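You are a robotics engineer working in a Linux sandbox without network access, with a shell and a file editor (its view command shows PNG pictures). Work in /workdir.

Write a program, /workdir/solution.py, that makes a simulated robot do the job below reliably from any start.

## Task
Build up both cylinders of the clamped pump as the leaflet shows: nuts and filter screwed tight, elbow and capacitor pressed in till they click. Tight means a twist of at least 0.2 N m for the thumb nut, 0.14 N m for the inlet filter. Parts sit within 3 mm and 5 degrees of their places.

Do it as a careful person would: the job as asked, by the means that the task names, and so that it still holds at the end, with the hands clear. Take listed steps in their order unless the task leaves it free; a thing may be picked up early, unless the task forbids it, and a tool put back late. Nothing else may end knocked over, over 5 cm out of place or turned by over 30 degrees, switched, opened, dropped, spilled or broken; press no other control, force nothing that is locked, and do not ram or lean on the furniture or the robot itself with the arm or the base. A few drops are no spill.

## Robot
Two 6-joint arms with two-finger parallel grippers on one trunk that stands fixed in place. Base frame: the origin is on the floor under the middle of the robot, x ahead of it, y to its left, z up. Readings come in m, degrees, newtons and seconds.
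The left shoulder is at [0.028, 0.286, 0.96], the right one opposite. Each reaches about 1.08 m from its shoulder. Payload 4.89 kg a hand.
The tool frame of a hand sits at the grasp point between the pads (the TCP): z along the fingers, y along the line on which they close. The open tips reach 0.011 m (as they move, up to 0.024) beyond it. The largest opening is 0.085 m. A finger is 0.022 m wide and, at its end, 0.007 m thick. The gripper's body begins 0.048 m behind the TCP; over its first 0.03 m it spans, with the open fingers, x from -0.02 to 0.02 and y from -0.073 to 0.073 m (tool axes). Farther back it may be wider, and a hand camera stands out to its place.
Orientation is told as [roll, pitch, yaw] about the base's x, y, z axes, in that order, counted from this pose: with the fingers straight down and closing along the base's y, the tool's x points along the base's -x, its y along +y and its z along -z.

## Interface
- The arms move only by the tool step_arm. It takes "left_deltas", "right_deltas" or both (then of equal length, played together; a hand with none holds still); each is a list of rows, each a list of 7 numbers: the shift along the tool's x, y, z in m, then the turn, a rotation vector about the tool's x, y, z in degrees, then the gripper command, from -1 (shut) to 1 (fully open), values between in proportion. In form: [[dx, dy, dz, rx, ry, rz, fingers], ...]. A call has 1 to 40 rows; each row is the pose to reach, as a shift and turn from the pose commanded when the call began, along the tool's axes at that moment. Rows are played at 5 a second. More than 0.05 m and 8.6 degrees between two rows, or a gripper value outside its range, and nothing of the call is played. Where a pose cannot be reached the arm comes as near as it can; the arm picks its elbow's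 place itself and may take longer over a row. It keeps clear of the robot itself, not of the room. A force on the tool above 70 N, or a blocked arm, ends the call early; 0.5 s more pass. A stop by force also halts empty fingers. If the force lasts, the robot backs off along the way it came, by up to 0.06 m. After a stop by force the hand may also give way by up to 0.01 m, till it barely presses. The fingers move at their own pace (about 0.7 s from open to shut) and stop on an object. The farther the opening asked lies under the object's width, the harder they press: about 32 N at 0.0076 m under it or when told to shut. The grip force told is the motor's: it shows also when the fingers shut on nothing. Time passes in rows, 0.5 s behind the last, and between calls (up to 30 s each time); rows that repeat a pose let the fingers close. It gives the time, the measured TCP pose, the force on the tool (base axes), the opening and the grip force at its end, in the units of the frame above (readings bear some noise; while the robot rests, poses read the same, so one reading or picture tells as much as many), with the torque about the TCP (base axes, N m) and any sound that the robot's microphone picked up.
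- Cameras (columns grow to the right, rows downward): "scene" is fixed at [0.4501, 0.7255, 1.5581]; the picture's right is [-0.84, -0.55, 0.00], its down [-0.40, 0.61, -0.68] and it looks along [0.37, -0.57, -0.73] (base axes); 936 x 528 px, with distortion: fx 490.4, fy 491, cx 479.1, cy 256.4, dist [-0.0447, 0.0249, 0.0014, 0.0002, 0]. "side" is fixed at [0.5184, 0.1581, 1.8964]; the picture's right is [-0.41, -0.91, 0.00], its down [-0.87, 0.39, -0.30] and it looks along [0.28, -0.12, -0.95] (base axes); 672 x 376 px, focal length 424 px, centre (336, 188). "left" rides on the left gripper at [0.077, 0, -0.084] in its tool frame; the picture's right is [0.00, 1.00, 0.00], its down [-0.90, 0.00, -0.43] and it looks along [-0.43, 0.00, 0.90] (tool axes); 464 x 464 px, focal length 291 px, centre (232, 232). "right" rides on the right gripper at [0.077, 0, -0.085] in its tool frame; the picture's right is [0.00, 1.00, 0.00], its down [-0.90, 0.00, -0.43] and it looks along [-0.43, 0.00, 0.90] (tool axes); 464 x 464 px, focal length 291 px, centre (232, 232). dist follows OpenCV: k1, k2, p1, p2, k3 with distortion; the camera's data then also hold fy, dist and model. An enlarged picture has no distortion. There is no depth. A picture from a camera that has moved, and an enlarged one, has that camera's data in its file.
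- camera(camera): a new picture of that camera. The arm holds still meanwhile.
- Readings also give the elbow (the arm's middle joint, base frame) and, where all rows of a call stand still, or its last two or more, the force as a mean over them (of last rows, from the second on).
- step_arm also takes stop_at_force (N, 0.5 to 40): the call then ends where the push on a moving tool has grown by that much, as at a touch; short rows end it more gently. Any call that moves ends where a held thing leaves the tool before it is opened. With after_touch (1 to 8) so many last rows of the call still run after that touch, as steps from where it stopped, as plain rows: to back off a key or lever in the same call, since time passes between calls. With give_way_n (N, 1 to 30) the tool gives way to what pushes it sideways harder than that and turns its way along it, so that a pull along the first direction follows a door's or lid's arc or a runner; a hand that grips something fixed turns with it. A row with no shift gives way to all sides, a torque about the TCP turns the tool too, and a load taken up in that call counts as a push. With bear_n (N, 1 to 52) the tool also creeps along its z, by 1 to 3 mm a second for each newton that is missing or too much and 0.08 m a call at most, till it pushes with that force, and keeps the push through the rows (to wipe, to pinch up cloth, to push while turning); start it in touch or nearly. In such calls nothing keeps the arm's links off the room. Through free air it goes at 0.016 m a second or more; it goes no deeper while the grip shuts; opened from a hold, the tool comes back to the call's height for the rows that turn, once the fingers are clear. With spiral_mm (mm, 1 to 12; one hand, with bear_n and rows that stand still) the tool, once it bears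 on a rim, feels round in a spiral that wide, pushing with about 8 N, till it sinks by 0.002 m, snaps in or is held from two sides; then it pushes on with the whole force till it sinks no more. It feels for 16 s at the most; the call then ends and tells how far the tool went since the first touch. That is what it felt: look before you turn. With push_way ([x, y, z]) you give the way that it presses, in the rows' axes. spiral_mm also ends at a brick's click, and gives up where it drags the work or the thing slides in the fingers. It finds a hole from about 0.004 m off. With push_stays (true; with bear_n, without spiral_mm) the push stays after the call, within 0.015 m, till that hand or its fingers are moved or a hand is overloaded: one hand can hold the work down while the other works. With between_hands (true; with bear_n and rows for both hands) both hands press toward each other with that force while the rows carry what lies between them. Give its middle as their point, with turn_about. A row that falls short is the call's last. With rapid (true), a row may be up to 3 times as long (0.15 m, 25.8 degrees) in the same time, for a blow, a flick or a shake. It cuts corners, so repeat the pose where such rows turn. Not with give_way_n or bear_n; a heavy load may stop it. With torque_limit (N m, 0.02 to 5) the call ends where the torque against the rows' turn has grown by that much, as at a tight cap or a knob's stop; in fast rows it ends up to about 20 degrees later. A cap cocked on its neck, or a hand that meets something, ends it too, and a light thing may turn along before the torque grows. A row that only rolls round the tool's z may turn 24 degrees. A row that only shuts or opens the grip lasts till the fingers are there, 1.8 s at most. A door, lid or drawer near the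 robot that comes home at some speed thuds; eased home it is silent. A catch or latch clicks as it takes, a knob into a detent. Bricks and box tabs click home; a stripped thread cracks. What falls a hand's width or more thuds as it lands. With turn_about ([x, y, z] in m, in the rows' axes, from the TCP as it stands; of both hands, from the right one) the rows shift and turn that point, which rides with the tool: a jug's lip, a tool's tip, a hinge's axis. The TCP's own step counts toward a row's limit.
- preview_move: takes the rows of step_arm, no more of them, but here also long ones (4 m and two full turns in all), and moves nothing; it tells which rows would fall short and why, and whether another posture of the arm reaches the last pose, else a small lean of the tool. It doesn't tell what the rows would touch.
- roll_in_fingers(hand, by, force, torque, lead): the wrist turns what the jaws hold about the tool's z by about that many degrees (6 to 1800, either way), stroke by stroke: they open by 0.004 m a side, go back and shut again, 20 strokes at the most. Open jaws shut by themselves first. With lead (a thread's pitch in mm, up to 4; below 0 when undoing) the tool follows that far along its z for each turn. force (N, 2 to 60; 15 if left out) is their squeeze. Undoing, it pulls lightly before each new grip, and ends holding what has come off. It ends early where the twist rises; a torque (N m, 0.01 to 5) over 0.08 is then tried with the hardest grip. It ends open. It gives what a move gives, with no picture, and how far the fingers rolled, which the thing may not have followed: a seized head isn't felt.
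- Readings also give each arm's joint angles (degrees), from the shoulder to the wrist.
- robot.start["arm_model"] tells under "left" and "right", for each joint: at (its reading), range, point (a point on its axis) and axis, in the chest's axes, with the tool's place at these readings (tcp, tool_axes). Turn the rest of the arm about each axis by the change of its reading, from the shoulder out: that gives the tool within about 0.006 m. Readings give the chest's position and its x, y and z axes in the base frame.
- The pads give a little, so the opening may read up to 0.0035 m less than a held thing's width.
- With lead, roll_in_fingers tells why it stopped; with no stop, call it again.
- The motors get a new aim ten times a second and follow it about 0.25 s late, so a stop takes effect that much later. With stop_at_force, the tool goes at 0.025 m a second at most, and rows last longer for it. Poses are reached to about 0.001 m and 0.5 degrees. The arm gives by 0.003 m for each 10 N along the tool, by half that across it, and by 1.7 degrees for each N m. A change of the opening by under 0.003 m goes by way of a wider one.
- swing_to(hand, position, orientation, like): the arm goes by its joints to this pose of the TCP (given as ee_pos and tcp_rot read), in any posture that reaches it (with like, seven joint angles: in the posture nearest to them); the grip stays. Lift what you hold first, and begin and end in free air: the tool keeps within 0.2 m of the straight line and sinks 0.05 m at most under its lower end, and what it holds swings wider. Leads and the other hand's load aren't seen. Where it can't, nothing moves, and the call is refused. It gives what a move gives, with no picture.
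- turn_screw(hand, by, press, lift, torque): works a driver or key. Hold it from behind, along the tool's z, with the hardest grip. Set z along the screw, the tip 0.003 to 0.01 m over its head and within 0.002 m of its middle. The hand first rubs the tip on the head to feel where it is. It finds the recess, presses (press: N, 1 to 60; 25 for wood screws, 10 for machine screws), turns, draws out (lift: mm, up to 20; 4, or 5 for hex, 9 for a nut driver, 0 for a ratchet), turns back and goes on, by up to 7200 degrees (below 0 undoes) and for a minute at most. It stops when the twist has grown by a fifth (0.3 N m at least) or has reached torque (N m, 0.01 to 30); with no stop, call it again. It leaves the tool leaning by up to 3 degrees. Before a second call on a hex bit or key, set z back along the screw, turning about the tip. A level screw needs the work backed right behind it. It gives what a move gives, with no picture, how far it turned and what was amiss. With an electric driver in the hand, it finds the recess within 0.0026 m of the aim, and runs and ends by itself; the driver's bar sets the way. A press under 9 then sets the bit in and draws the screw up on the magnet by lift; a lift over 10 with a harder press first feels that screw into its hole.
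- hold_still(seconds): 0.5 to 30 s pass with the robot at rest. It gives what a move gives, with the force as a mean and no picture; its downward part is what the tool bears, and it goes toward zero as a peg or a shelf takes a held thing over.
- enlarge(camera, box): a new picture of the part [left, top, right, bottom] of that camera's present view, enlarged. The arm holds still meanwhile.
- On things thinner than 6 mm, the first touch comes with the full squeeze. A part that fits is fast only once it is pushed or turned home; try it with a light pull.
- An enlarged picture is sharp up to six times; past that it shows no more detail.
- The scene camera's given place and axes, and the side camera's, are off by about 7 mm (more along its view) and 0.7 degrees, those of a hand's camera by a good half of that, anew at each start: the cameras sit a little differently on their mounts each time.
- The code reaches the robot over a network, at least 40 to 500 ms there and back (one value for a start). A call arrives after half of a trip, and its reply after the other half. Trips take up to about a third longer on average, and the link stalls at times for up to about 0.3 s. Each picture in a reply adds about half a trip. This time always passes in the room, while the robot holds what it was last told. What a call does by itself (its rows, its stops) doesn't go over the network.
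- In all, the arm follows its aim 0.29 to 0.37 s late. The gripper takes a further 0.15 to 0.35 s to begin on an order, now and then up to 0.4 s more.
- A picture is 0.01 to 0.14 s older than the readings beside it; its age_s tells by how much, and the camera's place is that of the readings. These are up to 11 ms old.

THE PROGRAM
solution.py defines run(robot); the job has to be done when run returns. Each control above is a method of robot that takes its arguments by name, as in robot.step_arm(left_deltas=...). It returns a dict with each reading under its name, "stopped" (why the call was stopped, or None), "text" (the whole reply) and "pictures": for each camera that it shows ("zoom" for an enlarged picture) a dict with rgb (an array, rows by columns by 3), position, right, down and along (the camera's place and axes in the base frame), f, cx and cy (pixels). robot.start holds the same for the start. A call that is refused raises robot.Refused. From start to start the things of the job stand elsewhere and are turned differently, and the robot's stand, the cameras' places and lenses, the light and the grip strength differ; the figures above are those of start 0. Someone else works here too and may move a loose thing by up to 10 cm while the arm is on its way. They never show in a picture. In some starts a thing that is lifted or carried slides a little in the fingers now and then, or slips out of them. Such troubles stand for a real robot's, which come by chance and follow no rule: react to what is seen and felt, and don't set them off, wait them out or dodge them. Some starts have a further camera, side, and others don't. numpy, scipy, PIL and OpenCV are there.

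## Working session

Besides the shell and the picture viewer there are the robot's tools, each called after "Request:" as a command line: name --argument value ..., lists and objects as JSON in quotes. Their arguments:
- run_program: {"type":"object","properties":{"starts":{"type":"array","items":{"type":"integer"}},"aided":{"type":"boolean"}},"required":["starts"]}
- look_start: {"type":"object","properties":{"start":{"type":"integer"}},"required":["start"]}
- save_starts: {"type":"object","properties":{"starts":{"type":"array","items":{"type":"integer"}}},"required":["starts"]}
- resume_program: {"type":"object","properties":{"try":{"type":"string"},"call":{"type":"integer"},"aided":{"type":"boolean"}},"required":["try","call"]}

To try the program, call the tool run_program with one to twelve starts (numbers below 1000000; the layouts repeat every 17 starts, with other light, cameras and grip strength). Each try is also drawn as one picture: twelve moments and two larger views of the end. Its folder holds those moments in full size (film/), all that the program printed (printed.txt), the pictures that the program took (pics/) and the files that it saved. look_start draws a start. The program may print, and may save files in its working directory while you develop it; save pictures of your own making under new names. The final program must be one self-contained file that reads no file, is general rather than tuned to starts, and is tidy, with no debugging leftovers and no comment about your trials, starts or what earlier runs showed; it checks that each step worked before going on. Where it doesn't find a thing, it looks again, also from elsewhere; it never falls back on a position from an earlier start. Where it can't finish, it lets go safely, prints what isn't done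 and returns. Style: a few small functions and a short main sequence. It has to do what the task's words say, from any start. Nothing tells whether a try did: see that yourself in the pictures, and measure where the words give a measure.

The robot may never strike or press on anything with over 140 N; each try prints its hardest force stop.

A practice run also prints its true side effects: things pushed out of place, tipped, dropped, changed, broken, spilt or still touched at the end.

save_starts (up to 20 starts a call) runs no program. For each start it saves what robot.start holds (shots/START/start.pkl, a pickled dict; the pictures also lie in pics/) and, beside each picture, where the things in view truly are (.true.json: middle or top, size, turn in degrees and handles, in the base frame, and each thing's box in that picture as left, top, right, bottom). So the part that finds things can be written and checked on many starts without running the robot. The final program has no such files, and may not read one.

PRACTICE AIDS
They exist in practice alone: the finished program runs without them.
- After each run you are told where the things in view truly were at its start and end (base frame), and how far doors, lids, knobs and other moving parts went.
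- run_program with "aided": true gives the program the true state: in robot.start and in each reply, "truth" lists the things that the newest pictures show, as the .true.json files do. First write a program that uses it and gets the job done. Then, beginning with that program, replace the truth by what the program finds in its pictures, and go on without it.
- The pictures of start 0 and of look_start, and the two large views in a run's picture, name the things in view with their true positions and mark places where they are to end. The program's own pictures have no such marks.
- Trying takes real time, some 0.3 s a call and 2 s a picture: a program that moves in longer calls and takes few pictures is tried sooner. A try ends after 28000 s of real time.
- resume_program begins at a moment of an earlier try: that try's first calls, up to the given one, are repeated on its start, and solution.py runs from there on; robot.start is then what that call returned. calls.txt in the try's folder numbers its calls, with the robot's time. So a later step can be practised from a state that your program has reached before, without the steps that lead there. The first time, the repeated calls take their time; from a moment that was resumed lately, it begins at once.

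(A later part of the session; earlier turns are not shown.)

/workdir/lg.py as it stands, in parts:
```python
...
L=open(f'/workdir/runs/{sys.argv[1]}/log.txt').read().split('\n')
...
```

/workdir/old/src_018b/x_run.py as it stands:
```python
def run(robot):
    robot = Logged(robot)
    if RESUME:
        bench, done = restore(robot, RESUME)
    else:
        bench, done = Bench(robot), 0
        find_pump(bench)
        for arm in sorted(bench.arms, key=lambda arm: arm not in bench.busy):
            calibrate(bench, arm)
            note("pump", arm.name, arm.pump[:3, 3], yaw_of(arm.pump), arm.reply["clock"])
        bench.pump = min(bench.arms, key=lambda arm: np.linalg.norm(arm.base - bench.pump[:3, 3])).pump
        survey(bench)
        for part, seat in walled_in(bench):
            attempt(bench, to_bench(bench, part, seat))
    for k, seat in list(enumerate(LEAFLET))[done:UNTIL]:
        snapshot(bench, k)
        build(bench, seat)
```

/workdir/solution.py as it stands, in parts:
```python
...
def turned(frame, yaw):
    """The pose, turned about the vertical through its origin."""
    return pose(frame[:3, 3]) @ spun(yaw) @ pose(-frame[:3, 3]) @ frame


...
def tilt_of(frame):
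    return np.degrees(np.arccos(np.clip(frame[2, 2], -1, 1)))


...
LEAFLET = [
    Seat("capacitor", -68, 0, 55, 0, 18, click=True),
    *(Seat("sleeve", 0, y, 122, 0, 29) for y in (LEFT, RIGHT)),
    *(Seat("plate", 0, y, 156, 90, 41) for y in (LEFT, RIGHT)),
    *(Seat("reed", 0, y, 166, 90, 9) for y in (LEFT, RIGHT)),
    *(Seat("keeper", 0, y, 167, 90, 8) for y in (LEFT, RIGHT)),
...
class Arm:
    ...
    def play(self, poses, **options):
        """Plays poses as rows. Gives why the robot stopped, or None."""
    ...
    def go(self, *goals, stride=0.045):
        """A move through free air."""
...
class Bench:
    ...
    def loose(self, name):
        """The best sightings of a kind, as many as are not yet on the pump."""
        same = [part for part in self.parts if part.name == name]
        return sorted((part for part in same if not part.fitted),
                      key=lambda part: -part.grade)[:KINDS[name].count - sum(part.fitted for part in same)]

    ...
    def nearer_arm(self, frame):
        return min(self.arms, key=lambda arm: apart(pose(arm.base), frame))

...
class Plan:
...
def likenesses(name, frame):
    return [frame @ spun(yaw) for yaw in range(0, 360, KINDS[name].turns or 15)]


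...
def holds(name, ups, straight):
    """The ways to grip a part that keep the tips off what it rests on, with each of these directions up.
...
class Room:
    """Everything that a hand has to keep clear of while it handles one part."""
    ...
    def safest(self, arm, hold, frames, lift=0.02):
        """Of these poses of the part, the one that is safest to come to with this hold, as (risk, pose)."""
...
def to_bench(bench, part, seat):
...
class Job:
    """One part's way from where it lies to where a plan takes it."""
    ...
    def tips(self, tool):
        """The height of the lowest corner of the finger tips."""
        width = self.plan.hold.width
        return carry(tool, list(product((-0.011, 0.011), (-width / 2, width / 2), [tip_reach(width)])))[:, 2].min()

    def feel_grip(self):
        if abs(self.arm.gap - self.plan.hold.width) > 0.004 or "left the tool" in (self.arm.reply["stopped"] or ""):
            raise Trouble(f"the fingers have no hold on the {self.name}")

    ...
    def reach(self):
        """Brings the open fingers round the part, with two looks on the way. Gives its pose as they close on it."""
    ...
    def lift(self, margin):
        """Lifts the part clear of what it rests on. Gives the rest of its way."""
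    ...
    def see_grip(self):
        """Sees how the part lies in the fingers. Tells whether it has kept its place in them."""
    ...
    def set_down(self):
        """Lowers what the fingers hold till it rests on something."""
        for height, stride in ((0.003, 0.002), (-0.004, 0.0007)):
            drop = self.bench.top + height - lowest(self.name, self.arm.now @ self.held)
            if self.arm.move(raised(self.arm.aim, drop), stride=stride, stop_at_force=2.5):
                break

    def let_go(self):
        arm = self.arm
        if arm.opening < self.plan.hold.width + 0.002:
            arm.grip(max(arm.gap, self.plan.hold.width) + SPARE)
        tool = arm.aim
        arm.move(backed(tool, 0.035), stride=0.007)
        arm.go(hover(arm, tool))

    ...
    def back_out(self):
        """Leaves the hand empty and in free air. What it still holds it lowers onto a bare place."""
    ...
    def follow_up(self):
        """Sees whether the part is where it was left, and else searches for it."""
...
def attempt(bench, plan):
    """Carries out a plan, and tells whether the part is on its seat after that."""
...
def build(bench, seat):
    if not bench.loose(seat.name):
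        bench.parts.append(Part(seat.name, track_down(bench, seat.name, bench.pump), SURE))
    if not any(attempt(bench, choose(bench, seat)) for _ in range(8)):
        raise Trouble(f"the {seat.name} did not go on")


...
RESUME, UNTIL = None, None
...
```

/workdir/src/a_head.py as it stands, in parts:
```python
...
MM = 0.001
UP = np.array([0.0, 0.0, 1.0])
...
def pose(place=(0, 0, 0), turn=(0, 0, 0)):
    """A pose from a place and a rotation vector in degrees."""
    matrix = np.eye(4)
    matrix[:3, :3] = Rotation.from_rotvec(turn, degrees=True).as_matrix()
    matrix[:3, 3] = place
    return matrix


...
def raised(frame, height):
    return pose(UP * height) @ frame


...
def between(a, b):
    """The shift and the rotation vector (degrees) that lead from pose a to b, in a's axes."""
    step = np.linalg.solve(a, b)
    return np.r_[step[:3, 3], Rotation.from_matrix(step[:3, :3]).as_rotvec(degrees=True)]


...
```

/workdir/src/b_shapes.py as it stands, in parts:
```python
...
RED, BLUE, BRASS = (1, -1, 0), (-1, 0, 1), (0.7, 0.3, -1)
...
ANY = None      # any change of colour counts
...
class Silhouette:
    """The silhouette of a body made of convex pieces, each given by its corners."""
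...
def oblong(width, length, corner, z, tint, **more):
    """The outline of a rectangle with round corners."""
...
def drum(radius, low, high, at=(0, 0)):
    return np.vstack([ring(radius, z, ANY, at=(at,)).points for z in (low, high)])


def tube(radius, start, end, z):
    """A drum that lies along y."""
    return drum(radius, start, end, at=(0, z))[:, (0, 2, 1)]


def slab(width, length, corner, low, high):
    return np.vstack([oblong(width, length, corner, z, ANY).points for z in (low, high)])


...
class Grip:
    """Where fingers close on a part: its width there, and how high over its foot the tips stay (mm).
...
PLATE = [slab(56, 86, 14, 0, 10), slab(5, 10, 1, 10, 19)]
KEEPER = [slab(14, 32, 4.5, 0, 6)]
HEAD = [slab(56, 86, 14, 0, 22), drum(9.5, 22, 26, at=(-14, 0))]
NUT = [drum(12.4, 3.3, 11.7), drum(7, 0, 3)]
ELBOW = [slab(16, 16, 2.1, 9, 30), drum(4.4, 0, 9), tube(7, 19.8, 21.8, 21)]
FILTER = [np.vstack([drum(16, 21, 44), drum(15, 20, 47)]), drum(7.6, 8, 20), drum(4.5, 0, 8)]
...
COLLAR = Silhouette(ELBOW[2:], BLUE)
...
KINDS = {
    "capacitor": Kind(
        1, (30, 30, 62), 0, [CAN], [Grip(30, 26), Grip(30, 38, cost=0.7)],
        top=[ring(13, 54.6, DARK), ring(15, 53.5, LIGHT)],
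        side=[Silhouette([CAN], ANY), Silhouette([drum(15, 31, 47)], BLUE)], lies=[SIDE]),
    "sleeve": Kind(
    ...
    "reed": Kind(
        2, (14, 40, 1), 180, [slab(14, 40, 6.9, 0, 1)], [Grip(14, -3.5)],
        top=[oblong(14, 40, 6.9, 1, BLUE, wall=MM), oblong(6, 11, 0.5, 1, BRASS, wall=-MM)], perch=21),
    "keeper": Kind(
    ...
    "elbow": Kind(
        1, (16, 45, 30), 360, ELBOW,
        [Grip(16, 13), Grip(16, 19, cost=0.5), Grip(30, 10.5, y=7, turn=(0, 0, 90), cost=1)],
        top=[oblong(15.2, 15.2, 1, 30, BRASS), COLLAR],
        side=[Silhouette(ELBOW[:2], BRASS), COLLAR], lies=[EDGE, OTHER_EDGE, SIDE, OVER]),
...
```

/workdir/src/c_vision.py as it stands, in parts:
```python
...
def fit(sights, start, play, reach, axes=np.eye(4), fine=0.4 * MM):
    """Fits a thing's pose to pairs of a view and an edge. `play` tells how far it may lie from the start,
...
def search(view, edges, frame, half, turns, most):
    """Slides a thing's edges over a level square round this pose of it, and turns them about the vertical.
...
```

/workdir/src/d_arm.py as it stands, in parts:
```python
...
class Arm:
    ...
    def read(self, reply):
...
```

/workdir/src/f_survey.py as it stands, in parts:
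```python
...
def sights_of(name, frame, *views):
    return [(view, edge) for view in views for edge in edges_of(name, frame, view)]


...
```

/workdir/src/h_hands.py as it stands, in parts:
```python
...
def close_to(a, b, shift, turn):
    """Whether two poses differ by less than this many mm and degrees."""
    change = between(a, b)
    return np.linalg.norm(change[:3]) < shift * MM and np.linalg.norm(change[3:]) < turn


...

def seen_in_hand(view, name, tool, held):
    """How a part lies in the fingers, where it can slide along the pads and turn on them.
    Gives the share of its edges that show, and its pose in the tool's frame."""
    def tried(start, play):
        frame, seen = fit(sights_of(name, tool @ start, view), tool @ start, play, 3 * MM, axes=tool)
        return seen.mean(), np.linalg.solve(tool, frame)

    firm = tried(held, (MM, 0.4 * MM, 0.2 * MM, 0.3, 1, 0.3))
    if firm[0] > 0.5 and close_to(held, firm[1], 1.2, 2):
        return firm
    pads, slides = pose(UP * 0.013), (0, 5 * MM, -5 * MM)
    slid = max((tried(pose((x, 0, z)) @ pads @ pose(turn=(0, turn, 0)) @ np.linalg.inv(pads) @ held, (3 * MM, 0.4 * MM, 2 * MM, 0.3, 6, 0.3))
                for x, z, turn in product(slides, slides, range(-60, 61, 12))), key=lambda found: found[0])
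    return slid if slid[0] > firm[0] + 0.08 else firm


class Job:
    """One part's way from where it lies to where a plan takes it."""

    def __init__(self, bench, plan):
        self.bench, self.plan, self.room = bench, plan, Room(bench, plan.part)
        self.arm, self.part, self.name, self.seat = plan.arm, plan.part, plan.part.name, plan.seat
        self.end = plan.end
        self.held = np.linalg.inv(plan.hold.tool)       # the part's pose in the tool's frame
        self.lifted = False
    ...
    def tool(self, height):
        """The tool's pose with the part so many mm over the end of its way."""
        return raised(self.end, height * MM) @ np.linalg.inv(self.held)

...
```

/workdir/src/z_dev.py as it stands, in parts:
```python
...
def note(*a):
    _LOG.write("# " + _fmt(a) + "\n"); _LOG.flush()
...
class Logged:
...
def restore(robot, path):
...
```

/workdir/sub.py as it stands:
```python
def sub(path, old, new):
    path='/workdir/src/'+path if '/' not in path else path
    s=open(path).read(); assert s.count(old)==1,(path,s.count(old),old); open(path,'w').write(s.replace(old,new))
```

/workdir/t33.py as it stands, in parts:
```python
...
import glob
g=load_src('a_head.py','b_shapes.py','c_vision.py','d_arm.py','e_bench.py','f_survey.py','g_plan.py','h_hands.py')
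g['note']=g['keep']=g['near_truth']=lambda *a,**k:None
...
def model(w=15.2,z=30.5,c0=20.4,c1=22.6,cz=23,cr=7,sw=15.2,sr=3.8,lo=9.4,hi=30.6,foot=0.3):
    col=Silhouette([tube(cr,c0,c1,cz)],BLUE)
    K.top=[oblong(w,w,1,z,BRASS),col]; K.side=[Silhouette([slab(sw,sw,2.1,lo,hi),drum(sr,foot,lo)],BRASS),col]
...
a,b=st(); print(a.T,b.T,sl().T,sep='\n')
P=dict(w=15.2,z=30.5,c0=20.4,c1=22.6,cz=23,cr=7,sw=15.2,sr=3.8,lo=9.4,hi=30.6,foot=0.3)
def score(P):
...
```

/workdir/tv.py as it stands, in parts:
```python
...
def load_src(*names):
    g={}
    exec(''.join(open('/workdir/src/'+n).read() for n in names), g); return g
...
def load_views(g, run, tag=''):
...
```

```bash
cd /workdir && python - <<'E'
from sub import sub
sub('b_shapes.py',"ELBOW = [slab(16, 16, 2.1, 9, 30), drum(4.4, 0, 9), tube(7, 19.8, 21.8, 21)]","ELBOW = [np.vstack([slab(15.7, 15.7, 2.1, 10.3, 29.5), slab(12, 12, 2.1, 9.3, 30.7)]), drum(4.5, 0, 10), tube(6.8, 20.8, 22.7, 23)]")
sub('b_shapes.py',"1, (16, 45, 30), 360, ELBOW,","1, (16, 46, 31), 360, ELBOW,")
sub('b_shapes.py',"top=[oblong(15.2, 15.2, 1, 30, BRASS), COLLAR],","top=[oblong(15.7, 15.7, 1, 29, BRASS), COLLAR],")
sub('b_shapes.py',"Grip(30, 10.5, y=7, turn=(0, 0, 90), cost=1)","Grip(31, 12.5, y=7.5, turn=(0, 0, 90), cost=1)")
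s=open('t33.py').read()
s=s.replace("model()\ntops","tops"); s=s[:s.index("P=dict(w=")]
open('t33.py','w').write(s)
E
time OMP_NUM_THREADS=1 python t33.py
```

```text
021_start1015 43 0.6899435028248588 [0.63 0.04 0.73] 90.00005928820333
021_start1015 46 0.7598731644920809 [0.63 0.04 0.73] 90.00006527878027
021_start1015 48 0.7664299806721013 [0.63 0.04 0.73] 89.99995757610557
021_start12 37 0.8761924939467312 [0.64 0.14 0.73] 90.00008844769476
021_start12 40 0.8243490789119692 [0.64 0.14 0.73] 90.0000435995483
018_start4 53 0.7866868039388594 [ 0.76 -0.33  0.73] 89.99997429307838
018_start7 52 0.7857869249394673 [0.66 0.13 0.73] 90.000005426154
[[0.89 0.07 0.07 0.82 1.   0.96 0.86 0.93 0.88 0.98 0.93 0.98]
 [0.96 0.48 0.47 0.82 0.8  0.98 0.64 0.98 0.64 0.62 0.64 0.62]]
[[0.52 0.56 0.78 0.43 0.59 0.64 0.7  0.68]
 [1.   1.   0.93 1.   0.98 0.96 0.61 0.61]]
[[0.78 0.82 0.86 0.75 0.71 0.84 0.68]
 [0.5  0.86 0.8  0.95 0.95 0.86 0.89]
 [0.89 0.86 0.79 0.8  0.77 0.65 0.58]
 [0.59 0.55 0.59 0.95 0.73 1.   1.  ]]
real	0m54.486s
user	0m54.040s
sys	0m0.420s
```

```bash
cd /workdir && python - <<'E'
from sub import sub
sub('b_shapes.py','''        2, (14, 40, 1), 180, [slab(14, 40, 6.9, 0, 1)], [Grip(14, -3.5)],
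        top=[oblong(14, 40, 6.9, 1, BLUE, wall=MM), oblong(6, 11, 0.5, 1, BRASS, wall=-MM)], perch=21),''','''        2, (14, 40, 1), 180, REED, [Grip(14, -3.5)],
        top=[oblong(14, 40, 6.9, 1, BLUE, wall=MM), oblong(6, 11, 0.5, 1, BRASS, wall=-MM)],
        side=[Silhouette(REED, ANY), oblong(6, 11, 0.5, 1, ANY, wall=-MM)], perch=21),''')
sub('b_shapes.py','KEEPER = [slab','REED = [slab(14, 40, 6.9, 0, 1)]\nKEEPER = [slab')
s=open('src/h_hands.py').read()
a=s.index('def seen_in_hand'); b=s.index('class Job')
s=s[:a]+'''def seen_in_hand(view, name, tool, held):
    """How a part lies in the fingers, where its weight can slide it down the pads and turn it on them.
    Gives the share of its edges that show, and its pose in the tool's frame."""
    before, pads = tool @ held, tool @ pose(UP * 0.013)

    def tried(start, play):
        frame, seen = fit(sights_of(name, start, view), start, play, 3 * MM, axes=tool)
        change = between(pads, frame @ np.linalg.solve(before, pads))
        slide = pads[:3, :3] @ change[:3] / MM
        doubt = 0.025 * np.linalg.norm([*slide[:2], max(slide[2], -0.3 * slide[2])]) + 0.003 * abs(change[4])
        return (2 * seen.mean() + seen.min()) / 3 - doubt, seen.mean(), frame

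    found = firm = tried(before, (MM, 0.4 * MM, 0.2 * MM, 0.3, 1, 0.3))
    if firm[1] < 0.5 or not close_to(before, firm[2], 1.2, 2):
        starts = (raised(pads @ pose((x * MM, 0, 0), (0, turn, 0)) @ np.linalg.solve(pads, before), -drop * MM)
                  for x, drop, turn in product((-4, 0, 4), (0, 4, 8), range(-60, 61, 12)))
        slid = max((tried(start, (MM, 0.4 * MM, 2 * MM, 0.3, 4, 0.3)) for start in starts), key=lambda each: each[0])
        found = slid if slid[0] > firm[0] + 0.05 else firm
    return found[1], np.linalg.solve(tool, found[2])


'''+s[b:]
open('src/h_hands.py','w').write(s)
E
cat > t34.py <<'E'
from tv import *
import glob
g=load_src('a_head.py','b_shapes.py','c_vision.py','d_arm.py','e_bench.py','f_survey.py','g_plan.py','h_hands.py')
g['note']=g['keep']=g['near_truth']=lambda *a,**k:None
globals().update({k:v for k,v in g.items() if not k.startswith('__')})
np.set_printoptions(suppress=True,linewidth=200,precision=1)
cv2.setNumThreads(1)
CASES=[(1.5,0),(3,0),(6,0),(0,6),(2,-12),(3,25)]
def one(r):
    out=[]; seen=set()
    for v in load_views(g,r,'hand'):
        i=v.info; nm=i['name']; tool=i['tool']; held=np.linalg.solve(tool,i['frame'])
        if nm in seen: continue
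        fr,s=fit(sights_of(nm,tool@held,v),tool@held,(MM,0.4*MM,0.2*MM,0.3,1,0.3),3*MM,axes=tool)
        if s.mean()<0.55: continue
        seen.add(nm); pads=tool@pose(UP*0.013); row=[]
        for drop,turn in CASES:
            prior=raised(pads@pose(turn=(0,turn,0))@np.linalg.solve(pads,fr),drop*MM)
            sh,f=seen_in_hand(v,nm,tool,np.linalg.solve(tool,prior)); f=tool@f
            row.append((np.linalg.norm((f-fr)[:2,3])*1e3,abs((f-fr)[2,3])*1e3,np.linalg.norm(between(fr,f)[3:]),sh))
        out.append((nm,row))
    return out
if __name__=='__main__':
    from multiprocessing import Pool
    with Pool(2) as p: R=sum(p.map(one,sys.argv[1:]),[])
    print(' '*14,CASES,' (level err, z err, turn: mean/max)')
    for nm in KINDS:
        X=np.array([x[1] for x in R if x[0]==nm])
        if len(X): print('%-11s %d'%(nm,len(X)),' | '.join('%.1f/%.1f %.1f/%.1f %2.0f/%2.0f'%tuple(np.c_[X[:,k,:3].mean(0),X[:,k,:3].max(0)].ravel()) for k in range(len(CASES))))
E
export OMP_NUM_THREADS=1; python t22.py $(ls runs | grep -E "^(017|018|021)_"); time python t34.py 017_start5 017_start9 018_start3 021_start8
```

```text
capacitor   n26 share 0.75 min 0.59 move [-0.3  0.1 -0. ] [0.3 0.2 0. ] err
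       021_start12 053 0.62 [-1.3  0.1 -0.1] [ 0.  -0.5 -0. ] err None 2.1s
sleeve      n53 share 0.80 min 0.63 move [0.2 0.1 0.1] [0.3 0.2 0. ] err [0.1 0.3 0.1] [0.5 0.5 0.7]
       017_start1015 049 0.95 [19.   0.1 -9.7] [-0.  57.9  0. ] err [0.4 0.1 0.4] 3.0s
       017_start1015 052 0.12 [ 0.1 -0.   0. ] [-0. -0.  0.] err [-0.2  0.7 13.2] 2.7s
       017_start9 035 0.96 [0.2 0.2 1.5] [ 0.1 -0.6 -0. ] err [0.7 0.1 2.6] 2.3s
       021_start1015 070 0.72 [-0.   0.   5.5] [ 0.  -0.1  0. ] err [-0.1  0.8  0.1] 2.2s
plate       n48 share 0.91 min 0.85 move [0.1 0.1 0. ] [0.3 0.2 0.1] err [0.3 0.2 0.3] [0.5 0.5 0.7]
       017_start1001 064 0.91 [-0.2  0.   2.7] [-0.   0.1  0. ] err [-0.  -0.3  0.5] 2.4s
       021_start1015 086 0.94 [0.1 0.  2.8] [ 0.  -0.3  0. ] err [ 0.2 -0.1  0. ] 2.9s
reed        n40 share 0.62 min 0.51 move [ 0.1  0.1 -0. ] [0.3 0.2 0. ] err [0.2 0.1 0.2] [0.6 0.4 0.6]
       021_start8 053 0.58 [-0.7  0.3  1. ] [0.  0.1 0. ] err [-1.   0.   1.8] 1.9s
keeper      n39 share 0.82 min 0.58 move [0.  0.1 0. ] [0.3 0.2 0. ] err [-0.3  0.2  0.2] [0.5 0.4 0.6]
gasket      n35 share 0.79 min 0.58 move [-0.   0.1 -0. ] [0.3 0.2 0. ] err [-0.2  0.2  0.6] [0.6 0.4 0.5]
inlet head  n18 share 0.85 min 0.78 move [0.2 0.  0.1] [0.4 0.2 0.1] err [-0.2 -0.   0.6] [0.8 0.4 0.5]
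outlet head n19 share 0.70 min 0.61 move [0.1 0.1 0.1] [0.4 0.2 0. ] err [-0.   0.4  0.4] [0.6 0.4 0.5]
       017_start0 070 0.10 [-0.2 -0.2 -0. ] [-0.1  0.1  0. ] err [ -0.4 -14.6 -21.7] 3.4s
nut         n50 share 0.82 min 0.58 move [0.2 0.  0. ] [0.3 0.1 0. ] err [0.4 0.  0.1] [0.6 0.4 0.7]
elbow       n7 share 0.73 min 0.54 move [-0.4  0.   0. ] [0.4 0.1 0. ] err
       021_start1015 040 0.65 [2.3 0.1 0.1] [ 0.   0.1 -0. ] err None 3.5s
       021_start12 034 0.66 [ 1.8 -0.1  0.1] [-0.   0.3  0. ] err None 2.4s
filter      n11 share 0.77 min 0.60 move [ 0.1 -0.   0. ] [0.2 0.1 0. ] err
pipe        n7 share 0.58 min 0.54 move [-0.4  0.1 -0. ] [0.4 0.2 0. ] err [ 2.1 -0.1  0.2] [1.5 0.5 1.1]
               [(1.5, 0), (3, 0), (6, 0), (0, 6), (2, -12), (3, 25)]  (level err, z err, turn: mean/max)
capacitor   4 0.7/1.4 0.7/1.5  0/ 0 | 0.9/2.9 0.4/1.6  1/ 2 | 0.4/0.8 0.2/0.9  0/ 0 | 3.4/5.5 0.5/1.8  3/ 6 | 0.5/0.6 0.2/0.4  0/ 0 | 1.6/2.0 0.8/1.1  1/ 1
sleeve      4 0.6/1.1 0.7/1.4  0/ 0 | 0.5/0.7 0.4/0.7  0/ 0 | 0.5/0.8 0.5/0.8  0/ 0 | 1.8/3.7 0.6/1.4  2/ 5 | 0.7/0.9 0.5/0.9  0/ 1 | 0.6/1.7 0.4/1.3  0/ 1
plate       4 1.1/1.1 1.3/1.4  1/ 1 | 0.3/0.4 0.4/0.6  0/ 0 | 0.3/0.5 0.4/0.7  0/ 0 | 0.3/0.4 0.4/0.6  0/ 0 | 0.4/0.6 0.5/0.8  0/ 0 | 0.4/0.6 0.5/0.7  0/ 0
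reed        4 0.9/1.0 1.5/1.5  0/ 0 | 0.3/0.7 0.7/1.7  0/ 1 | 0.2/0.4 0.5/0.9  0/ 0 | 0.8/1.1 0.3/0.9  5/ 6 | 1.6/3.2 2.2/4.1  3/ 8 | 2.6/4.7 1.8/3.1 42/72
keeper      4 0.7/0.8 1.5/1.5  1/ 1 | 0.4/0.9 0.7/1.1  2/ 3 | 0.4/0.8 0.5/1.3  2/ 3 | 1.1/1.2 0.1/0.1  6/ 6 | 0.7/1.0 0.5/1.6  2/ 3 | 2.7/3.7 1.9/2.6 14/19
gasket      4 0.7/0.8 1.3/1.4  0/ 1 | 0.3/0.7 0.5/1.0  0/ 1 | 0.2/0.3 0.4/0.8  0/ 0 | 1.3/1.4 0.4/1.5  4/ 6 | 0.5/0.8 0.9/1.4  0/ 1 | 0.5/1.1 0.7/1.7  1/ 1
inlet head  3 0.6/0.8 0.6/0.8  0/ 0 | 0.6/0.9 0.6/0.9  0/ 1 | 0.6/0.8 0.6/0.9  0/ 0 | 0.9/1.9 0.3/0.7  2/ 5 | 0.6/0.8 0.6/0.8  0/ 0 | 0.9/1.4 0.8/1.3  1/ 1
outlet head 4 0.7/1.0 0.7/0.9  0/ 1 | 0.7/1.1 0.7/1.0  0/ 0 | 0.6/1.0 0.6/0.9  0/ 1 | 1.5/2.1 1.3/1.9  1/ 1 | 0.9/1.2 0.8/1.1  0/ 1 | 1.8/6.5 0.3/0.5  9/34
nut         4 0.8/1.2 1.0/1.6  1/ 1 | 0.7/1.2 1.1/3.3  1/ 1 | 0.6/0.6 0.8/2.1  1/ 1 | 1.0/2.1 0.7/2.3  5/ 6 | 1.4/3.1 1.6/2.8  2/ 5 | 1.5/2.7 2.0/3.4  2/ 2
elbow       3 0.4/0.5 1.4/1.5  1/ 1 | 0.9/0.9 3.0/3.0  1/ 1 | 0.5/0.5 0.4/0.4  0/ 0 | 2.7/2.8 0.2/0.3  6/ 6 | 2.8/6.7 1.5/2.7  4/12 | 0.6/1.0 0.6/1.0  0/ 0
filter      3 0.5/0.6 1.4/1.4  1/ 1 | 0.4/0.8 0.8/1.1  1/ 1 | 0.4/0.7 0.7/1.0  0/ 1 | 1.5/3.9 0.5/1.1  2/ 6 | 0.5/0.9 0.7/1.1  0/ 0 | 0.9/1.3 0.9/1.3  0/ 0
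pipe        2 0.6/0.7 1.5/1.5  0/ 1 | 0.7/0.8 3.0/3.1  0/ 1 | 3.1/3.4 0.8/1.0  1/ 2 | 3.4/3.5 1.0/1.8  4/ 6 | 3.2/3.6 1.0/1.1  1/ 2 | 2.4/2.7 0.3/0.4  1/ 1
real	5m7.727s
user	9m49.982s
sys	0m1.373s
```

```bash
cd /workdir && for r in runs/01[7-9]* runs/02*; do echo $r $(ls $r | grep -E "calls.txt|state_" | tr '\n' ' ' | sed 's/state_//g; s/.pkl//g' | cut -c1-200); done; grep -n "PLAN reed" runs/021_start1001/log.txt
```

```text
runs/017_start0 calls.txt 00_51 01_75 02_99 03_126 04_148 05_172 06_192 07_217 08_238 09_268 10_292 11_315 12_339
runs/017_start1001 calls.txt 00_68 01_93 02_117 03_156 04_245
runs/017_start1015 calls.txt 00_73 01_97 02_154
runs/017_start5 calls.txt 00_65 01_88 02_108 03_134 04_157 05_179 06_201 07_226 08_250 09_276 10_300 11_325 12_350 13_378 14_403 15_433 16_485 17_545 18_571 19_622
runs/017_start8 calls.txt 00_49 01_69 02_91 03_114 04_136 05_161 06_253
runs/017_start9 calls.txt 00_70 01_90 02_112 03_135 04_156 05_177 06_198 07_221 08_242 09_267 10_286 11_308 12_327 13_348 14_371 15_396 16_426 17_449 18_469 19_493
runs/018_start1 calls.txt
runs/018_start2 calls.txt
runs/018_start3 calls.txt 00_70
runs/018_start4 calls.txt 00_69
runs/018_start6 calls.txt
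runs/018_start7 calls.txt 00_68
runs/019_start7 calls.txt
runs/020_start7 calls.txt
runs/021_start0 00_57 01_85 02_110 03_139 04_161 05_199 06_226 07_252 08_312 09_342 10_365 11_395 12_422 13_500 99_57
runs/021_start10 00_52 01_77 02_101 03_127 04_150 05_176 06_201 07_224 08_251 09_277 10_303 11_329 12_359 13_386 14_418 99_52
runs/021_start1001 calls.txt 00_75 01_99 02_124 03_149 04_172 05_197 06_224 99_54
runs/021_start1015 00_168 01_196 02_221 03_246 04_271 05_308 06_333 07_360 08_384 09_413 10_441 11_466 12_492 13_521 99_54
runs/021_start12 00_146 01_176 02_199 03_244 04_270 05_298 06_321 07_346 08_368 09_395 10_418 11_444 12_468 13_496 99_55
runs/021_start8 00_53 01_79 02_103 03_130 04_157 05_183 06_206 07_235 08_260 09_286 10_312 11_340 12_366 13_394 14_424 15_451 99_53
456:# PLAN reed right 0.5 seat lean 0 0 [0.84, -0.445, 0.741] tilt 0 0 460.2
520:# PLAN reed left 4.5 seat lean 30 30 [0.887, 0.146, 0.741] tilt 0 0 106.1
582:# PLAN reed right 0.7 seat lean 0 0 [0.63, -0.09, 0.72] tilt 0 0 507.0
614:# PLAN reed right 0.9 seat lean 8 8 [0.629, -0.09, 0.72] tilt 0 0 587.0
657:# PLAN reed right 1.1 seat lean 15 15 [0.634, -0.087, 0.72] tilt 0 0 619.3
```

```bash
cd /workdir && cat lg.py; python - <<'E'
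import re,glob,collections,numpy as np
G=collections.defaultdict(list)
for f in glob.glob('runs/021_*/log.txt'):
    nm=None; L=open(f).read().split('\n')
    for i,l in enumerate(L):
        if l.startswith('# PLAN'): nm=l.split()[2]
        if l.startswith('# in hand'):
            for k in range(i,0,-1):
                m=re.search(r'finger_gap: ([\d.]+) \| grasp_force: ([\d.]+)',L[k])
                if m: G[nm].append((float(m[1])*1e3,float(m[2]))); break
for k,v in G.items(): v=np.array(v); print(k,len(v),v.mean(0).round(1),v.min(0),v.max(0))
E
```

```text
import sys,re
# usage: lg.py run [from-pattern] [n] : compact log
L=open(f'/workdir/runs/{sys.argv[1]}/log.txt').read().split('\n')
pat=sys.argv[2] if len(sys.argv)>2 else 'PLAN'; n=int(sys.argv[3]) if len(sys.argv)>3 else 60
skip=int(sys.argv[4]) if len(sys.argv)>4 else 0
idx=[i for i,l in enumerate(L) if re.search(pat,l)][skip]
out=[]
for l in L[idx:]:
    if l.startswith('[') and 'enlarge' in l or l.startswith('# view'): continue
    l=re.sub(r" \| joint angles: \[[^\]]*\]| \| \w* ?joints allow a turn about the tool's z of: \[[^\]]*\]|ee_pos: |tcp_rot: |wrist_|finger_|grasp_|np.float64|'|_deltas|step_arm ","",l)
    l=re.sub(r"(\d\.\d{4})\d+",r"\1",l)
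    if l.startswith('    '): out[-1]+=' => '+l.strip()
    else: out.append(l)
print('\n'.join(out[:n]))
nut 20 [24.6 39.5] [24.2 31.6] [25.  43.2]
capacitor 12 [29.8 38. ] [29.2 31.1] [30.2 43.5]
sleeve 25 [49.8 37.6] [49.6 30.8] [50.  42.8]
plate 25 [56.1 37.6] [55.8 31.1] [56.3 43.2]
reed 24 [14.  37.9] [13.7 31.5] [14.2 42.8]
elbow 3 [15.9 39.4] [15.8 37.7] [15.9 42.9]
keeper 21 [15.7 38.8] [13.8 31.5] [32.2 43.4]
gasket 20 [55.9 39.1] [55.6 31.5] [56.2 43.3]
inlet 10 [56. 39.] [55.9 31.4] [56.1 42.9]
outlet 12 [56.  37.9] [55.8 31.5] [56.2 43. ]
filter 2 [32.1 42.5] [32.1 42.2] [32.1 42.8]
```

```bash
cd /workdir && python lg.py 021_start1001 "PLAN reed" 75 2 | cut -c1-260
```

```text
# PLAN reed right 0.7 seat lean 0 0 [0.63, -0.09, 0.72] tilt 0 0 507.0
[252] {left: 19 rows, last [0.4535, 0.4358, -0.3647, -6.6992, 19.1185, -41.1363, -0.4824]} => clock: 569.9 | [0.4837, 0.6218, 1.0986] | [-0.2, -0.2, -0.2] | force: [-0.7, -0.5, 0.3] | torque: [-0.01, -0.01, -0.02] | gap: 0.0219 | force: 0.0
[253] {right: 18 rows, last [-0.151, 0.5294, 0.2687, -0.0904, -0.0718, 49.8935, -0.4824]} => clock: 574.4 | [0.6271, -0.0889, 0.828] | [-0.3, 0.0, -49.7] | force: [0.0, -0.1, -1.0] | torque: [0.03, 0.03, 0.01] | gap: 0.0214 | force: 0.1
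# find reed ((1.0), [-0.2, -0.0, -0.0], (-0.1)) ((0.15), [-16.6, 19.0, -0.0], (1.0))
[255] {right: 8 rows, last [-0.0006, 0.0003, 0.0749, -0.15, 0.0002, 0.1499, -0.4824]} => clock: 577.1 | [0.6289, -0.0896, 0.7546] | [-0.2, -0.1, -49.7] | force: [0.4, 0.0, -0.2] | torque: [0.02, -0.04, -0.04] | gap: 0.0214 | force: 0.1
# near [1.0, 1.0]
[257] {right: 5 rows, last [-0.0008, 0.0, 0.0141, -0.0, 0.0, 0.0, -0.4824], stop_at_force: 5} => clock: 579.1 | [0.6293, -0.0895, 0.7441] | [-0.1, 0.0, -49.7] | force: [0.0, 0.0, 1.6] | torque: [0.0, 0.0, 0.01] | gap: 0.0214 | force: 0.0 | stopped in row 5 (ri
[258] {right: 1 rows, last [0.0, 0.0, -0.0, -0.0, 0.0, -0.0, -1.0]} => clock: 580.6 | [0.6293, -0.0896, 0.745] | [-0.1, 0.0, -49.7] | force: [0.4, 0.3, 2.7] | mean force: [-0.6, -0.11, 2.4] | torque: [0.0, -0.02, 0.02] | gap: 0.0001 | force: 21.5
# TROUBLE the fingers have no hold on the reed
[259] camera {camera: scene} => taken
[260] {right: 4 rows, last [0.0, 0.0, -0.0, -0.0, 0.0, -0.0, -1.0]} => clock: 582.5 | [0.6293, -0.0896, 0.745] | [-0.1, 0.0, -49.7] | force: [-0.9, -0.7, 3.1] | mean force: [-0.55, -0.39, 2.76] | torque: [0.02, -0.01, 0.0] | gap: 0.0001 | force: 22.2
[261] {right: 1 rows, last [0.0, 0.0, -0.0, -0.0, 0.0, -0.0, -0.4824]} => clock: 583.9 | [0.6291, -0.0895, 0.744] | [-0.1, 0.0, -49.7] | force: [-0.4, 0.3, -0.2] | mean force: [-0.3, 0.18, 1.26] | torque: [0.03, 0.0, 0.03] | gap: 0.022 | force: 0.0
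[262] {right: 5 rows, last [-0.0, 0.0, -0.035, -0.0, 0.0, -0.0, -0.4824]} => clock: 585.7 | [0.6298, -0.0898, 0.78] | [-0.1, 0.0, -49.7] | force: [0.6, -0.1, 0.3] | torque: [-0.01, -0.01, -0.04] | gap: 0.022 | force: 0.1
[263] {right: 2 rows, last [-0.0, -0.0, -0.055, -0.0, 0.0, 0.0, -0.4824]} => clock: 587.0 | [0.6303, -0.0892, 0.8361] | [-0.1, -0.1, -49.7] | force: [0.6, 0.1, 0.5] | torque: [-0.03, 0.0, 0.01] | gap: 0.022 | force: 0.1
# done [1.0, 1.0] [1.3, -0.6, -0.0, -0.0, 0.0, -0.2] TRUE [1, 0, 0] t0
# PLAN reed right 0.9 seat lean 8 8 [0.629, -0.09, 0.72] tilt 0 0 587.0
[265] {right: 21 rows, last [0.0013, -0.0004, -0.1854, 5.1827, -3.0307, -119.8442, -0.4824]} => clock: 592.8 | [0.6285, -0.0886, 1.0201] | [-4.3, 2.5, 70.2] | force: [0.0, 1.0, -0.6] | torque: [-0.03, 0.03, -0.02] | gap: 0.022 | force: 0.1
[266] {right: 13 rows, last [-0.0084, 0.0148, 0.1875, 1.3177, 2.2681, -59.8779, -0.4824]} => clock: 596.2 | [0.6268, -0.0893, 0.8317] | [-0.1, 7.7, 130.1] | force: [0.3, 0.1, -0.3] | torque: [0.02, -0.01, -0.03] | gap: 0.022 | force: 0.1
# find reed ((1.0), [0.9, 0.3, 0.0], (-0.4)) ((0.19), [8.3, 6.9, -0.0], (-0.4))
[268] {right: 8 rows, last [-0.0096, -0.0011, 0.0749, -0.0965, -0.0999, 0.3506, -0.4824]} => clock: 599.0 | [0.6289, -0.0872, 0.7572] | [0.2, 7.2, 129.6] | force: [-0.1, -0.8, 0.1] | torque: [-0.02, -0.02, -0.02] | gap: 0.022 | force: 0.0
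# near [1.0, 1.0]
[270] {right: 6 rows, last [-0.0014, 0.0007, 0.0154, -0.0, -0.0, 0.0, -0.4824], stop_at_force: 5} => clock: 601.2 | [0.6288, -0.0882, 0.7453] | [0.2, 7.2, 129.6] | force: [0.9, 0.2, -0.5] | torque: [-0.01, 0.01, 0.01] | gap: 0.022 | force: 0.1 | stopped in row
[271] {right: 1 rows, last [-0.0, -0.0, -0.0, 0.0, -0.0, -0.0, -1.0]} => clock: 603.0 | [0.6284, -0.0885, 0.7461] | [0.2, 7.2, 129.6] | force: [0.4, 1.3, -0.1] | mean force: [-0.67, 0.02, 1.27] | torque: [-0.01, 0.02, 0.02] | gap: 0.0 | force: 26.3 | stopped i
# TROUBLE the fingers have no hold on the reed
[272] camera {camera: scene} => taken
[273] {right: 4 rows, last [0.0, 0.0, -0.0, 0.0, -0.0, -0.0, -1.0]} => clock: 604.9 | [0.6283, -0.0885, 0.7461] | [0.2, 7.2, 129.6] | force: [0.2, 0.7, 1.1] | mean force: [-0.04, -0.15, 0.39] | torque: [0.01, 0.03, 0.01] | gap: 0.0 | force: 25.2
[274] {right: 1 rows, last [0.0, 0.0, -0.0, 0.0, -0.0, -0.0, -0.4824]} => clock: 606.5 | [0.6283, -0.0885, 0.7462] | [0.2, 7.2, 129.6] | force: [0.3, 0.9, 0.6] | mean force: [-0.16, -0.02, 0.43] | torque: [0.02, 0.01, 0.03] | gap: 0.0219 | force: 0.0
[275] {right: 5 rows, last [0.0044, 0.0, -0.0347, 0.0, -0.0, 0.0, -0.4824]} => clock: 608.3 | [0.6284, -0.0876, 0.781] | [0.2, 7.2, 129.6] | force: [0.2, 0.0, -0.3] | torque: [-0.02, 0.01, 0.0] | gap: 0.0219 | force: 0.1
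[276] {right: 2 rows, last [0.0069, 0.0002, -0.0546, -0.0, -0.0, 0.0, -0.4824]} => clock: 609.6 | [0.6286, -0.0864, 0.8381] | [0.1, 7.2, 129.6] | force: [0.1, 0.3, 0.3] | torque: [0.0, 0.0, 0.0] | gap: 0.0219 | force: 0.1
# done [0.0, 0.03] [-0.0, 0.3, 0.0, -0.0, 0.0, -0.0] TRUE [4, 3, 0] t0
[278] {right: 21 rows, last [0.0315, -0.0579, -0.139, -15.0977, 1.4511, 98.4158, -0.4824]} => clock: 614.9 | [0.6823, -0.0613, 0.9784] | [0.4, 9.9, 30.3] | force: [-0.3, -0.2, -0.1] | torque: [0.02, 0.0, 0.03] | gap: 0.0219 | force: 0.1
[279] {right: 2 rows, last [-0.0143, -0.0007, 0.0822, -0.0716, 0.0213, 0.0966, -0.4824]} => clock: 616.1 | [0.6844, -0.0636, 0.8942] | [0.5, 10.0, 30.3] | force: [0.1, 0.0, 0.0] | torque: [-0.01, 0.01, 0.0] | gap: 0.0219 | force: 0.0
[281] {right: 10 rows, last [0.095, 0.001, 0.0102, 0.0834, -30.0264, -0.2845, -0.4824]} => clock: 619.3 | [0.5986, -0.108, 0.9042] | [0.4, -20.0, 30.0] | force: [0.4, -0.6, 0.9] | torque: [-0.03, 0.02, 0.0] | gap: 0.0219 | force: 0.1
# examine reed 0.9615 [0.634, -0.0869, 0.7205] tilt 0.0 low 0.0004 TRUE [0, 0, 0] t0
# PLAN reed right 1.1 seat lean 15 15 [0.634, -0.087, 0.72] tilt 0 0 619.3
[283] {right: 21 rows, last [-0.0273, 0.0059, 0.0435, 26.438, 3.7357, 82.7588, -0.4824]} => clock: 632.0 | [0.6272, -0.0826, 0.8695] | [0.0, -14.8, -56.6] | force: [-0.8, -0.4, -0.5] | torque: [0.02, 0.0, 0.02] | gap: 0.0219 | force: 0.0
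[284] {right: 1 rows, last [0.0089, 0.0008, 0.0361, -0.0004, -0.1, -0.0015, -0.4824]} => clock: 633.1 | [0.6284, -0.0837, 0.8314] | [0.0, -14.8, -56.6] | force: [-0.2, -0.3, -0.6] | torque: [-0.01, 0.0, -0.01] | gap: 0.0219 | force: 0.0
# find reed ((0.98), [0.3, -0.0, -0.0], (-0.1)) ((0.2), [10.2, 3.0, -0.0], (-0.2))
[286] {right: 8 rows, last [0.0194, 0.0003, 0.073, 0.0153, -0.0, 0.0571, -0.4824]} => clock: 635.8 | [0.6328, -0.0834, 0.7576] | [0.1, -14.8, -56.6] | force: [0.0, -0.3, -0.1] | torque: [-0.03, 0.03, 0.0] | gap: 0.0219 | force: 0.0
# near [1.0, 1.0]
[288] {right: 5 rows, last [0.0047, -0.0006, 0.0139, -0.0, 0.0, 0.0, -0.4824], stop_at_force: 5} => clock: 637.9 | [0.632, -0.0833, 0.746] | [0.0, -14.8, -56.6] | force: [1.0, 0.5, 2.2] | torque: [0.01, 0.05, 0.0] | gap: 0.0219 | force: 0.0 | stopped in row 5 
[289] {right: 1 rows, last [0.0, 0.0, -0.0, 0.0, 0.0, -0.0, -1.0]} => clock: 639.4 | [0.6318, -0.0832, 0.7463] | [0.0, -14.8, -56.6] | force: [-1.4, 0.2, 1.7] | mean force: [-0.42, -0.22, 0.71] | torque: [0.02, 0.03, 0.02] | gap: 0.0137 | force: 31.7
[290] {right: 8 rows, last [-0.0112, -0.0, -0.0419, 0.0, 0.0, -0.0, -1.0], stop_at_force: 12} => clock: 642.6 | [0.631, -0.0816, 0.7891] | [0.1, -14.8, -56.6] | force: [0.2, -0.2, 0.0] | torque: [-0.01, 0.01, -0.03] | gap: 0.0137 | force: 32.2
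# in hand reed 0.5127 [-0.5, -0.0, -0.0, -0.1, -0.0, -0.0] TRUE [0, 0, 0] t0
[292] {right: 19 rows, last [-0.2321, 0.055, -0.1117, -14.6803, -0.0625, -54.6427, -1.0]} => clock: 648.4 | [0.7823, -0.2167, 0.957] | [-0.1, -15.1, -0.8] | force: [-0.2, 0.3, 0.2] | torque: [-0.04, -0.02, -0.02] | gap: 0.0 | force: 26.1 | stopped in row 19 (r
# TROUBLE the right arm did not arrive (stopped in row 19 (right hand): the held thing left the tool; the commanded pose is now the measured one)
[293] camera {camera: scene} => taken
[294] {right: 4 rows, last [-0.0, 0.0, -0.0, 0.0, -0.0, 0.0, -1.0]} => clock: 650.3 | [0.7822, -0.2166, 0.9568] | [-0.1, -15.1, -0.9] | force: [0.3, -0.2, -0.9] | mean force: [-0.01, -0.03, 0.19] | torque: [0.01, 0.0, -0.03] | gap: 0.0 | force: 25.7 | heard: t
[295] {right: 1 rows, last [-0.0, 0.0, -0.0, 0.0, -0.0, 0.0, -0.4824]} => clock: 652.0 | [0.7822, -0.2166, 0.9568] | [-0.1, -15.1, -0.9] | force: [-0.7, 0.5, -0.3] | mean force: [0.1, 0.07, 0.24] | torque: [-0.01, 0.0, 0.0] | gap: 0.022 | force: 0.1
[296] {right: 5 rows, last [-0.0091, -0.0, -0.0338, -0.0, 0.0, 0.0, -0.4824]} => clock: 653.8 | [0.7821, -0.2168, 0.9918] | [0.0, -15.1, -0.9] | force: [0.2, 0.0, 0.5] | torque: [0.0, -0.01, 0.01] | gap: 0.022 | force: 0.2
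[297] {right: 2 rows, last [-0.0143, -0.0001, -0.0531, 0.0, -0.0, -0.0, -0.4824]} => clock: 655.0 | [0.7834, -0.216, 1.0462] | [-0.1, -15.1, -0.9] | force: [0.3, -0.1, -0.9] | torque: [0.01, 0.01, 0.01] | gap: 0.022 | force: 0.0
# done [0.0, 0.0] [-0.0, 0.0, 0.0, 0.0, 0.0, -0.0] TRUE [4, 131, -44] t0
[299] {right: 17 rows, last [0.0049, 0.0537, -0.0626, -5.6474, 16.1252, -117.0224, -0.4824]} => clock: 659.6 | [0.7624, -0.1626, 1.1058] | [0.6, 9.7, 116.0] | force: [0.3, 0.2, -0.9] | torque: [0.0, -0.01, 0.03] | gap: 0.022 | force: 0.0
[301] {right: 16 rows, last [0.0542, 0.0371, 0.0034, 9.0973, -22.6713, 100.2977, -0.4824]} => clock: 663.9 | [0.7512, -0.2271, 1.1111] | [0.5, -20.1, 16.0] | force: [-0.4, -0.2, 0.8] | torque: [-0.02, -0.03, -0.04] | gap: 0.022 | force: 0.1
# examine reed 0.2366 [0.8543, -0.2713, 0.7201] tilt 0.0 low -0.0 TRUE [-63, 186, 166] t0
[303] {right: 6 rows, last [-0.0322, -0.0022, 0.19, -0.0312, 30.0191, 0.4719, -0.4824]} => clock: 670.5 | [0.8453, -0.2051, 0.9438] | [0.3, 9.9, 15.8] | force: [-0.2, -0.6, 0.3] | torque: [-0.01, -0.03, 0.01] | gap: 0.022 | force: 0.0
# guess reed 0.3779 [0.8382, -0.152, 0.7381] tilt 0.0
# guess reed 0.3559 [0.8425, -0.1491, 0.7201] tilt 0.0
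# guess reed 0.2784 [0.6911, -0.272, 0.7201] tilt 0.0
[305] {right: 18 rows, last [0.0751, 0.1238, -0.1283, 17.9665, 0.8376, -103.0114, -0.4824]} => clock: 675.6 | [0.7609, -0.0998, 1.0856] | [0.4, 10.1, 120.3] | force: [-0.3, -1.3, 0.0] | torque: [-0.04, 0.02, -0.03] | gap: 0.022 | force: 0.0
# guess reed 0.5978 [0.7914, -0.0915, 0.9151] tilt 0.0
[307] {right: 2 rows, last [-0.0484, -0.027, -0.0141, 0.6236, -0.0454, -3.8541, -0.4824]} => clock: 678.6 | [0.7602, -0.0423, 1.0928] | [0.5, 10.0, 124.2] | force: [0.1, 0.5, -1.2] | torque: [0.01, -0.01, 0.01] | gap: 0.022 | force: 0.1
[309] {right: 16 rows, last [0.054, 0.0371, 0.0042, 8.9163, -22.7627, 100.1629, -0.4824]} => clock: 682.9 | [0.7593, -0.1072, 1.0964] | [0.3, -20.0, 24.2] | force: [-0.1, -0.2, 0.6] | torque: [0.0, -0.04, 0.03] | gap: 0.022 | force: 0.0
# examine reed 0.3691 [0.7907, -0.0851, 0.8972] tilt 0.0 low 0.1771 TRUE [0, 0, -11] t0
# guess reed 0.4344 [0.7914, -0.07, 0.8201] tilt 0.0
[311] {right: 17 rows, last [0.0023, 0.0783, 0.1075, -9.0905, 22.4326, -101.6574, -0.4824]} => clock: 691.6 | [0.7585, -0.0205, 0.996] | [0.6, 9.7, 125.6] | force: [0.1, 0.2, -0.1] | torque: [0.0, -0.03, -0.03] | gap: 0.022 | force: 0.1
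[313] {right: 7 rows, last [-0.086, -0.0137, 0.0386, -5.137, 29.6571, -0.97, -0.4824]} => clock: 694.1 | [0.7209, 0.0477, 0.9402] | [7.1, 39.3, 128.8] | force: [0.0, 0.3, 0.7] | torque: [-0.02, -0.01, 0.02] | gap: 0.022 | force: 0.0
# examine reed 0.2517 [0.7784, -0.0368, 0.8046] tilt 0.0 low 0.0846 TRUE [13, -48, 82] t0
# guess reed 0.3843 [0.7914, -0.0629, 0.7901] tilt 0.0
[315] {right: 21 rows, last [0.2942, 0.1699, 0.0702, -40.5617, -25.6693, 100.2977, -0.4824]} => clock: 704.0 | [0.7469, -0.263, 1.091] | [-0.5, 9.2, 17.4] | force: [-1.2, 0.7, 0.1] | torque: [0.04, 0.02, -0.01] | gap: 0.022 | force: 0.1
[316] {right: 1 rows, last [0.0043, -0.016, -0.0029, -1.9678, 0.8449, 5.5801, -0.4824]} => clock: 705.0 | [0.7475, -0.2786, 1.0946] | [0.6, 10.0, 11.8] | force: [-0.4, -0.4, -0.6] | torque: [0.0, -0.01, 0.0] | gap: 0.022 | force: 0.0
# guess reed 0.5223 [0.7825, -0.2377, 0.7201] tilt 0.0
[318] {right: 18 rows, last [-0.067, -0.0266, 0.1906, -16.8399, -0.8542, 96.0468, -0.4824]} => clock: 710.2 | [0.7843, -0.2947, 0.8961] | [0.4, 9.9, -85.5] | force: [-0.1, 0.2, -0.1] | torque: [0.02, 0.0, -0.02] | gap: 0.022 | force: 0.1
[320] {right: 17 rows, last [-0.053, -0.0022, 0.0166, -18.0749, 15.3292, -55.0848, -0.4824]} => clock: 714.8 | [0.7853, -0.3457, 0.8684] | [31.3, 9.6, -27.8] | force: [1.4, -0.2, -0.3] | torque: [0.01, 0.0, -0.03] | gap: 0.022 | force: 0.0
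# examine reed 0.2842 [0.815, -0.2129, 0.7201] tilt 0.0 low 0.0 TRUE [-24, 128, 166] t0
```

```bash
cd /workdir && cat > build.sh <<'E'
#!/bin/bash
# usage: [X=experiment.py] build.sh [run step [until]]
cd /workdir
R=None; [ -n "$1" ] && [ "$1" != - ] && R="'$(ls /workdir/runs/$1/state_$(printf %02d $2)_*.pkl)'"
( cat src/[a-w]_*.py src/z_dev.py; echo "RESUME, UNTIL = $R, ${3:-None}"; cat src/x_run.py $X ) > solution.py
python -c "import ast;ast.parse(open('solution.py').read())" && wc -l solution.py && echo $R
E
mkdir -p exp; cat > exp/thin.py <<'E'

def run(robot):
    robot = Logged(robot)
    bench, done = restore(robot, RESUME)
    for name in ("reed", "gasket"):
        seat = next(s for s in LEAFLET if s.name == name)
        part = bench.loose(name)[0]
        attempt(bench, to_bench(bench, part, seat))
        for lean, bear, under in ([(0, 5, 2), (0, 10, 2), (0, 10, 9), (0, 16, 2), (15, 5, 2), (15, 10, 2), (7.5, 10, 2), (30, 10, 2), (0, 5, 9)] if name == "reed" else [(0, 5, 2), (0, 10, 9), (15, 10, 2), (30, 10, 2)]):
            arm = bench.nearer_arm(part.frame)
            hold = min(holds(name, ((0, 0, 1), (0, 0, 1)), False), key=lambda h: abs(h.tool[:3, 2] @ (0, 1, 0) - np.sin(np.radians(lean))) - h.tool[2, 2] * -0.01)
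            risk, start = Room(bench, part).safest(arm, hold, likenesses(name, part.frame))
            job = Job(bench, Plan(0, part, arm, hold, start, start, seat, True))
            note("VARIANT", name, lean, bear, under, 180 - tilt_of(start @ hold.tool))
            try:
                frame = job.reach()
                way = (-arm.aim[2, :3]).tolist()
                arm.play([arm.aim] * 3, bear_n=bear, push_way=way)
                note("borne", job.tips(arm.now) * 1e3 - 720, arm.force)
                arm.opening = hold.width - under * MM
                arm.play([arm.aim] * 7, bear_n=bear, push_way=way)
                note("closed", job.tips(arm.now) * 1e3 - 720, arm.force, arm.gap, arm.reply[arm.name + "_grasp_force"])
                job.feel_grip()
                job.held[(0, 2), 3] = np.linalg.solve(arm.now, frame)[(0, 2), 3]
                job.lift(0.015)
                job.see_grip()
                at = arm.aim
                arm.go(turned(raised(at, 0.03), 30), at, stride=0.02)
                job.see_grip()
                note("carried", arm.gap, arm.reply[arm.name + "_grasp_force"])
                job.set_down()
                part.frame = arm.now @ job.held
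                job.let_go()
            except Trouble as t:
                note("TROUBLE", t)
                job.back_out()
            part.failed = ()
            job.follow_up()
E
X=exp/thin.py ./build.sh 021_start1001 6
```

```text
1655 solution.py
'/workdir/runs/021_start1001/state_06_224.pkl'
```

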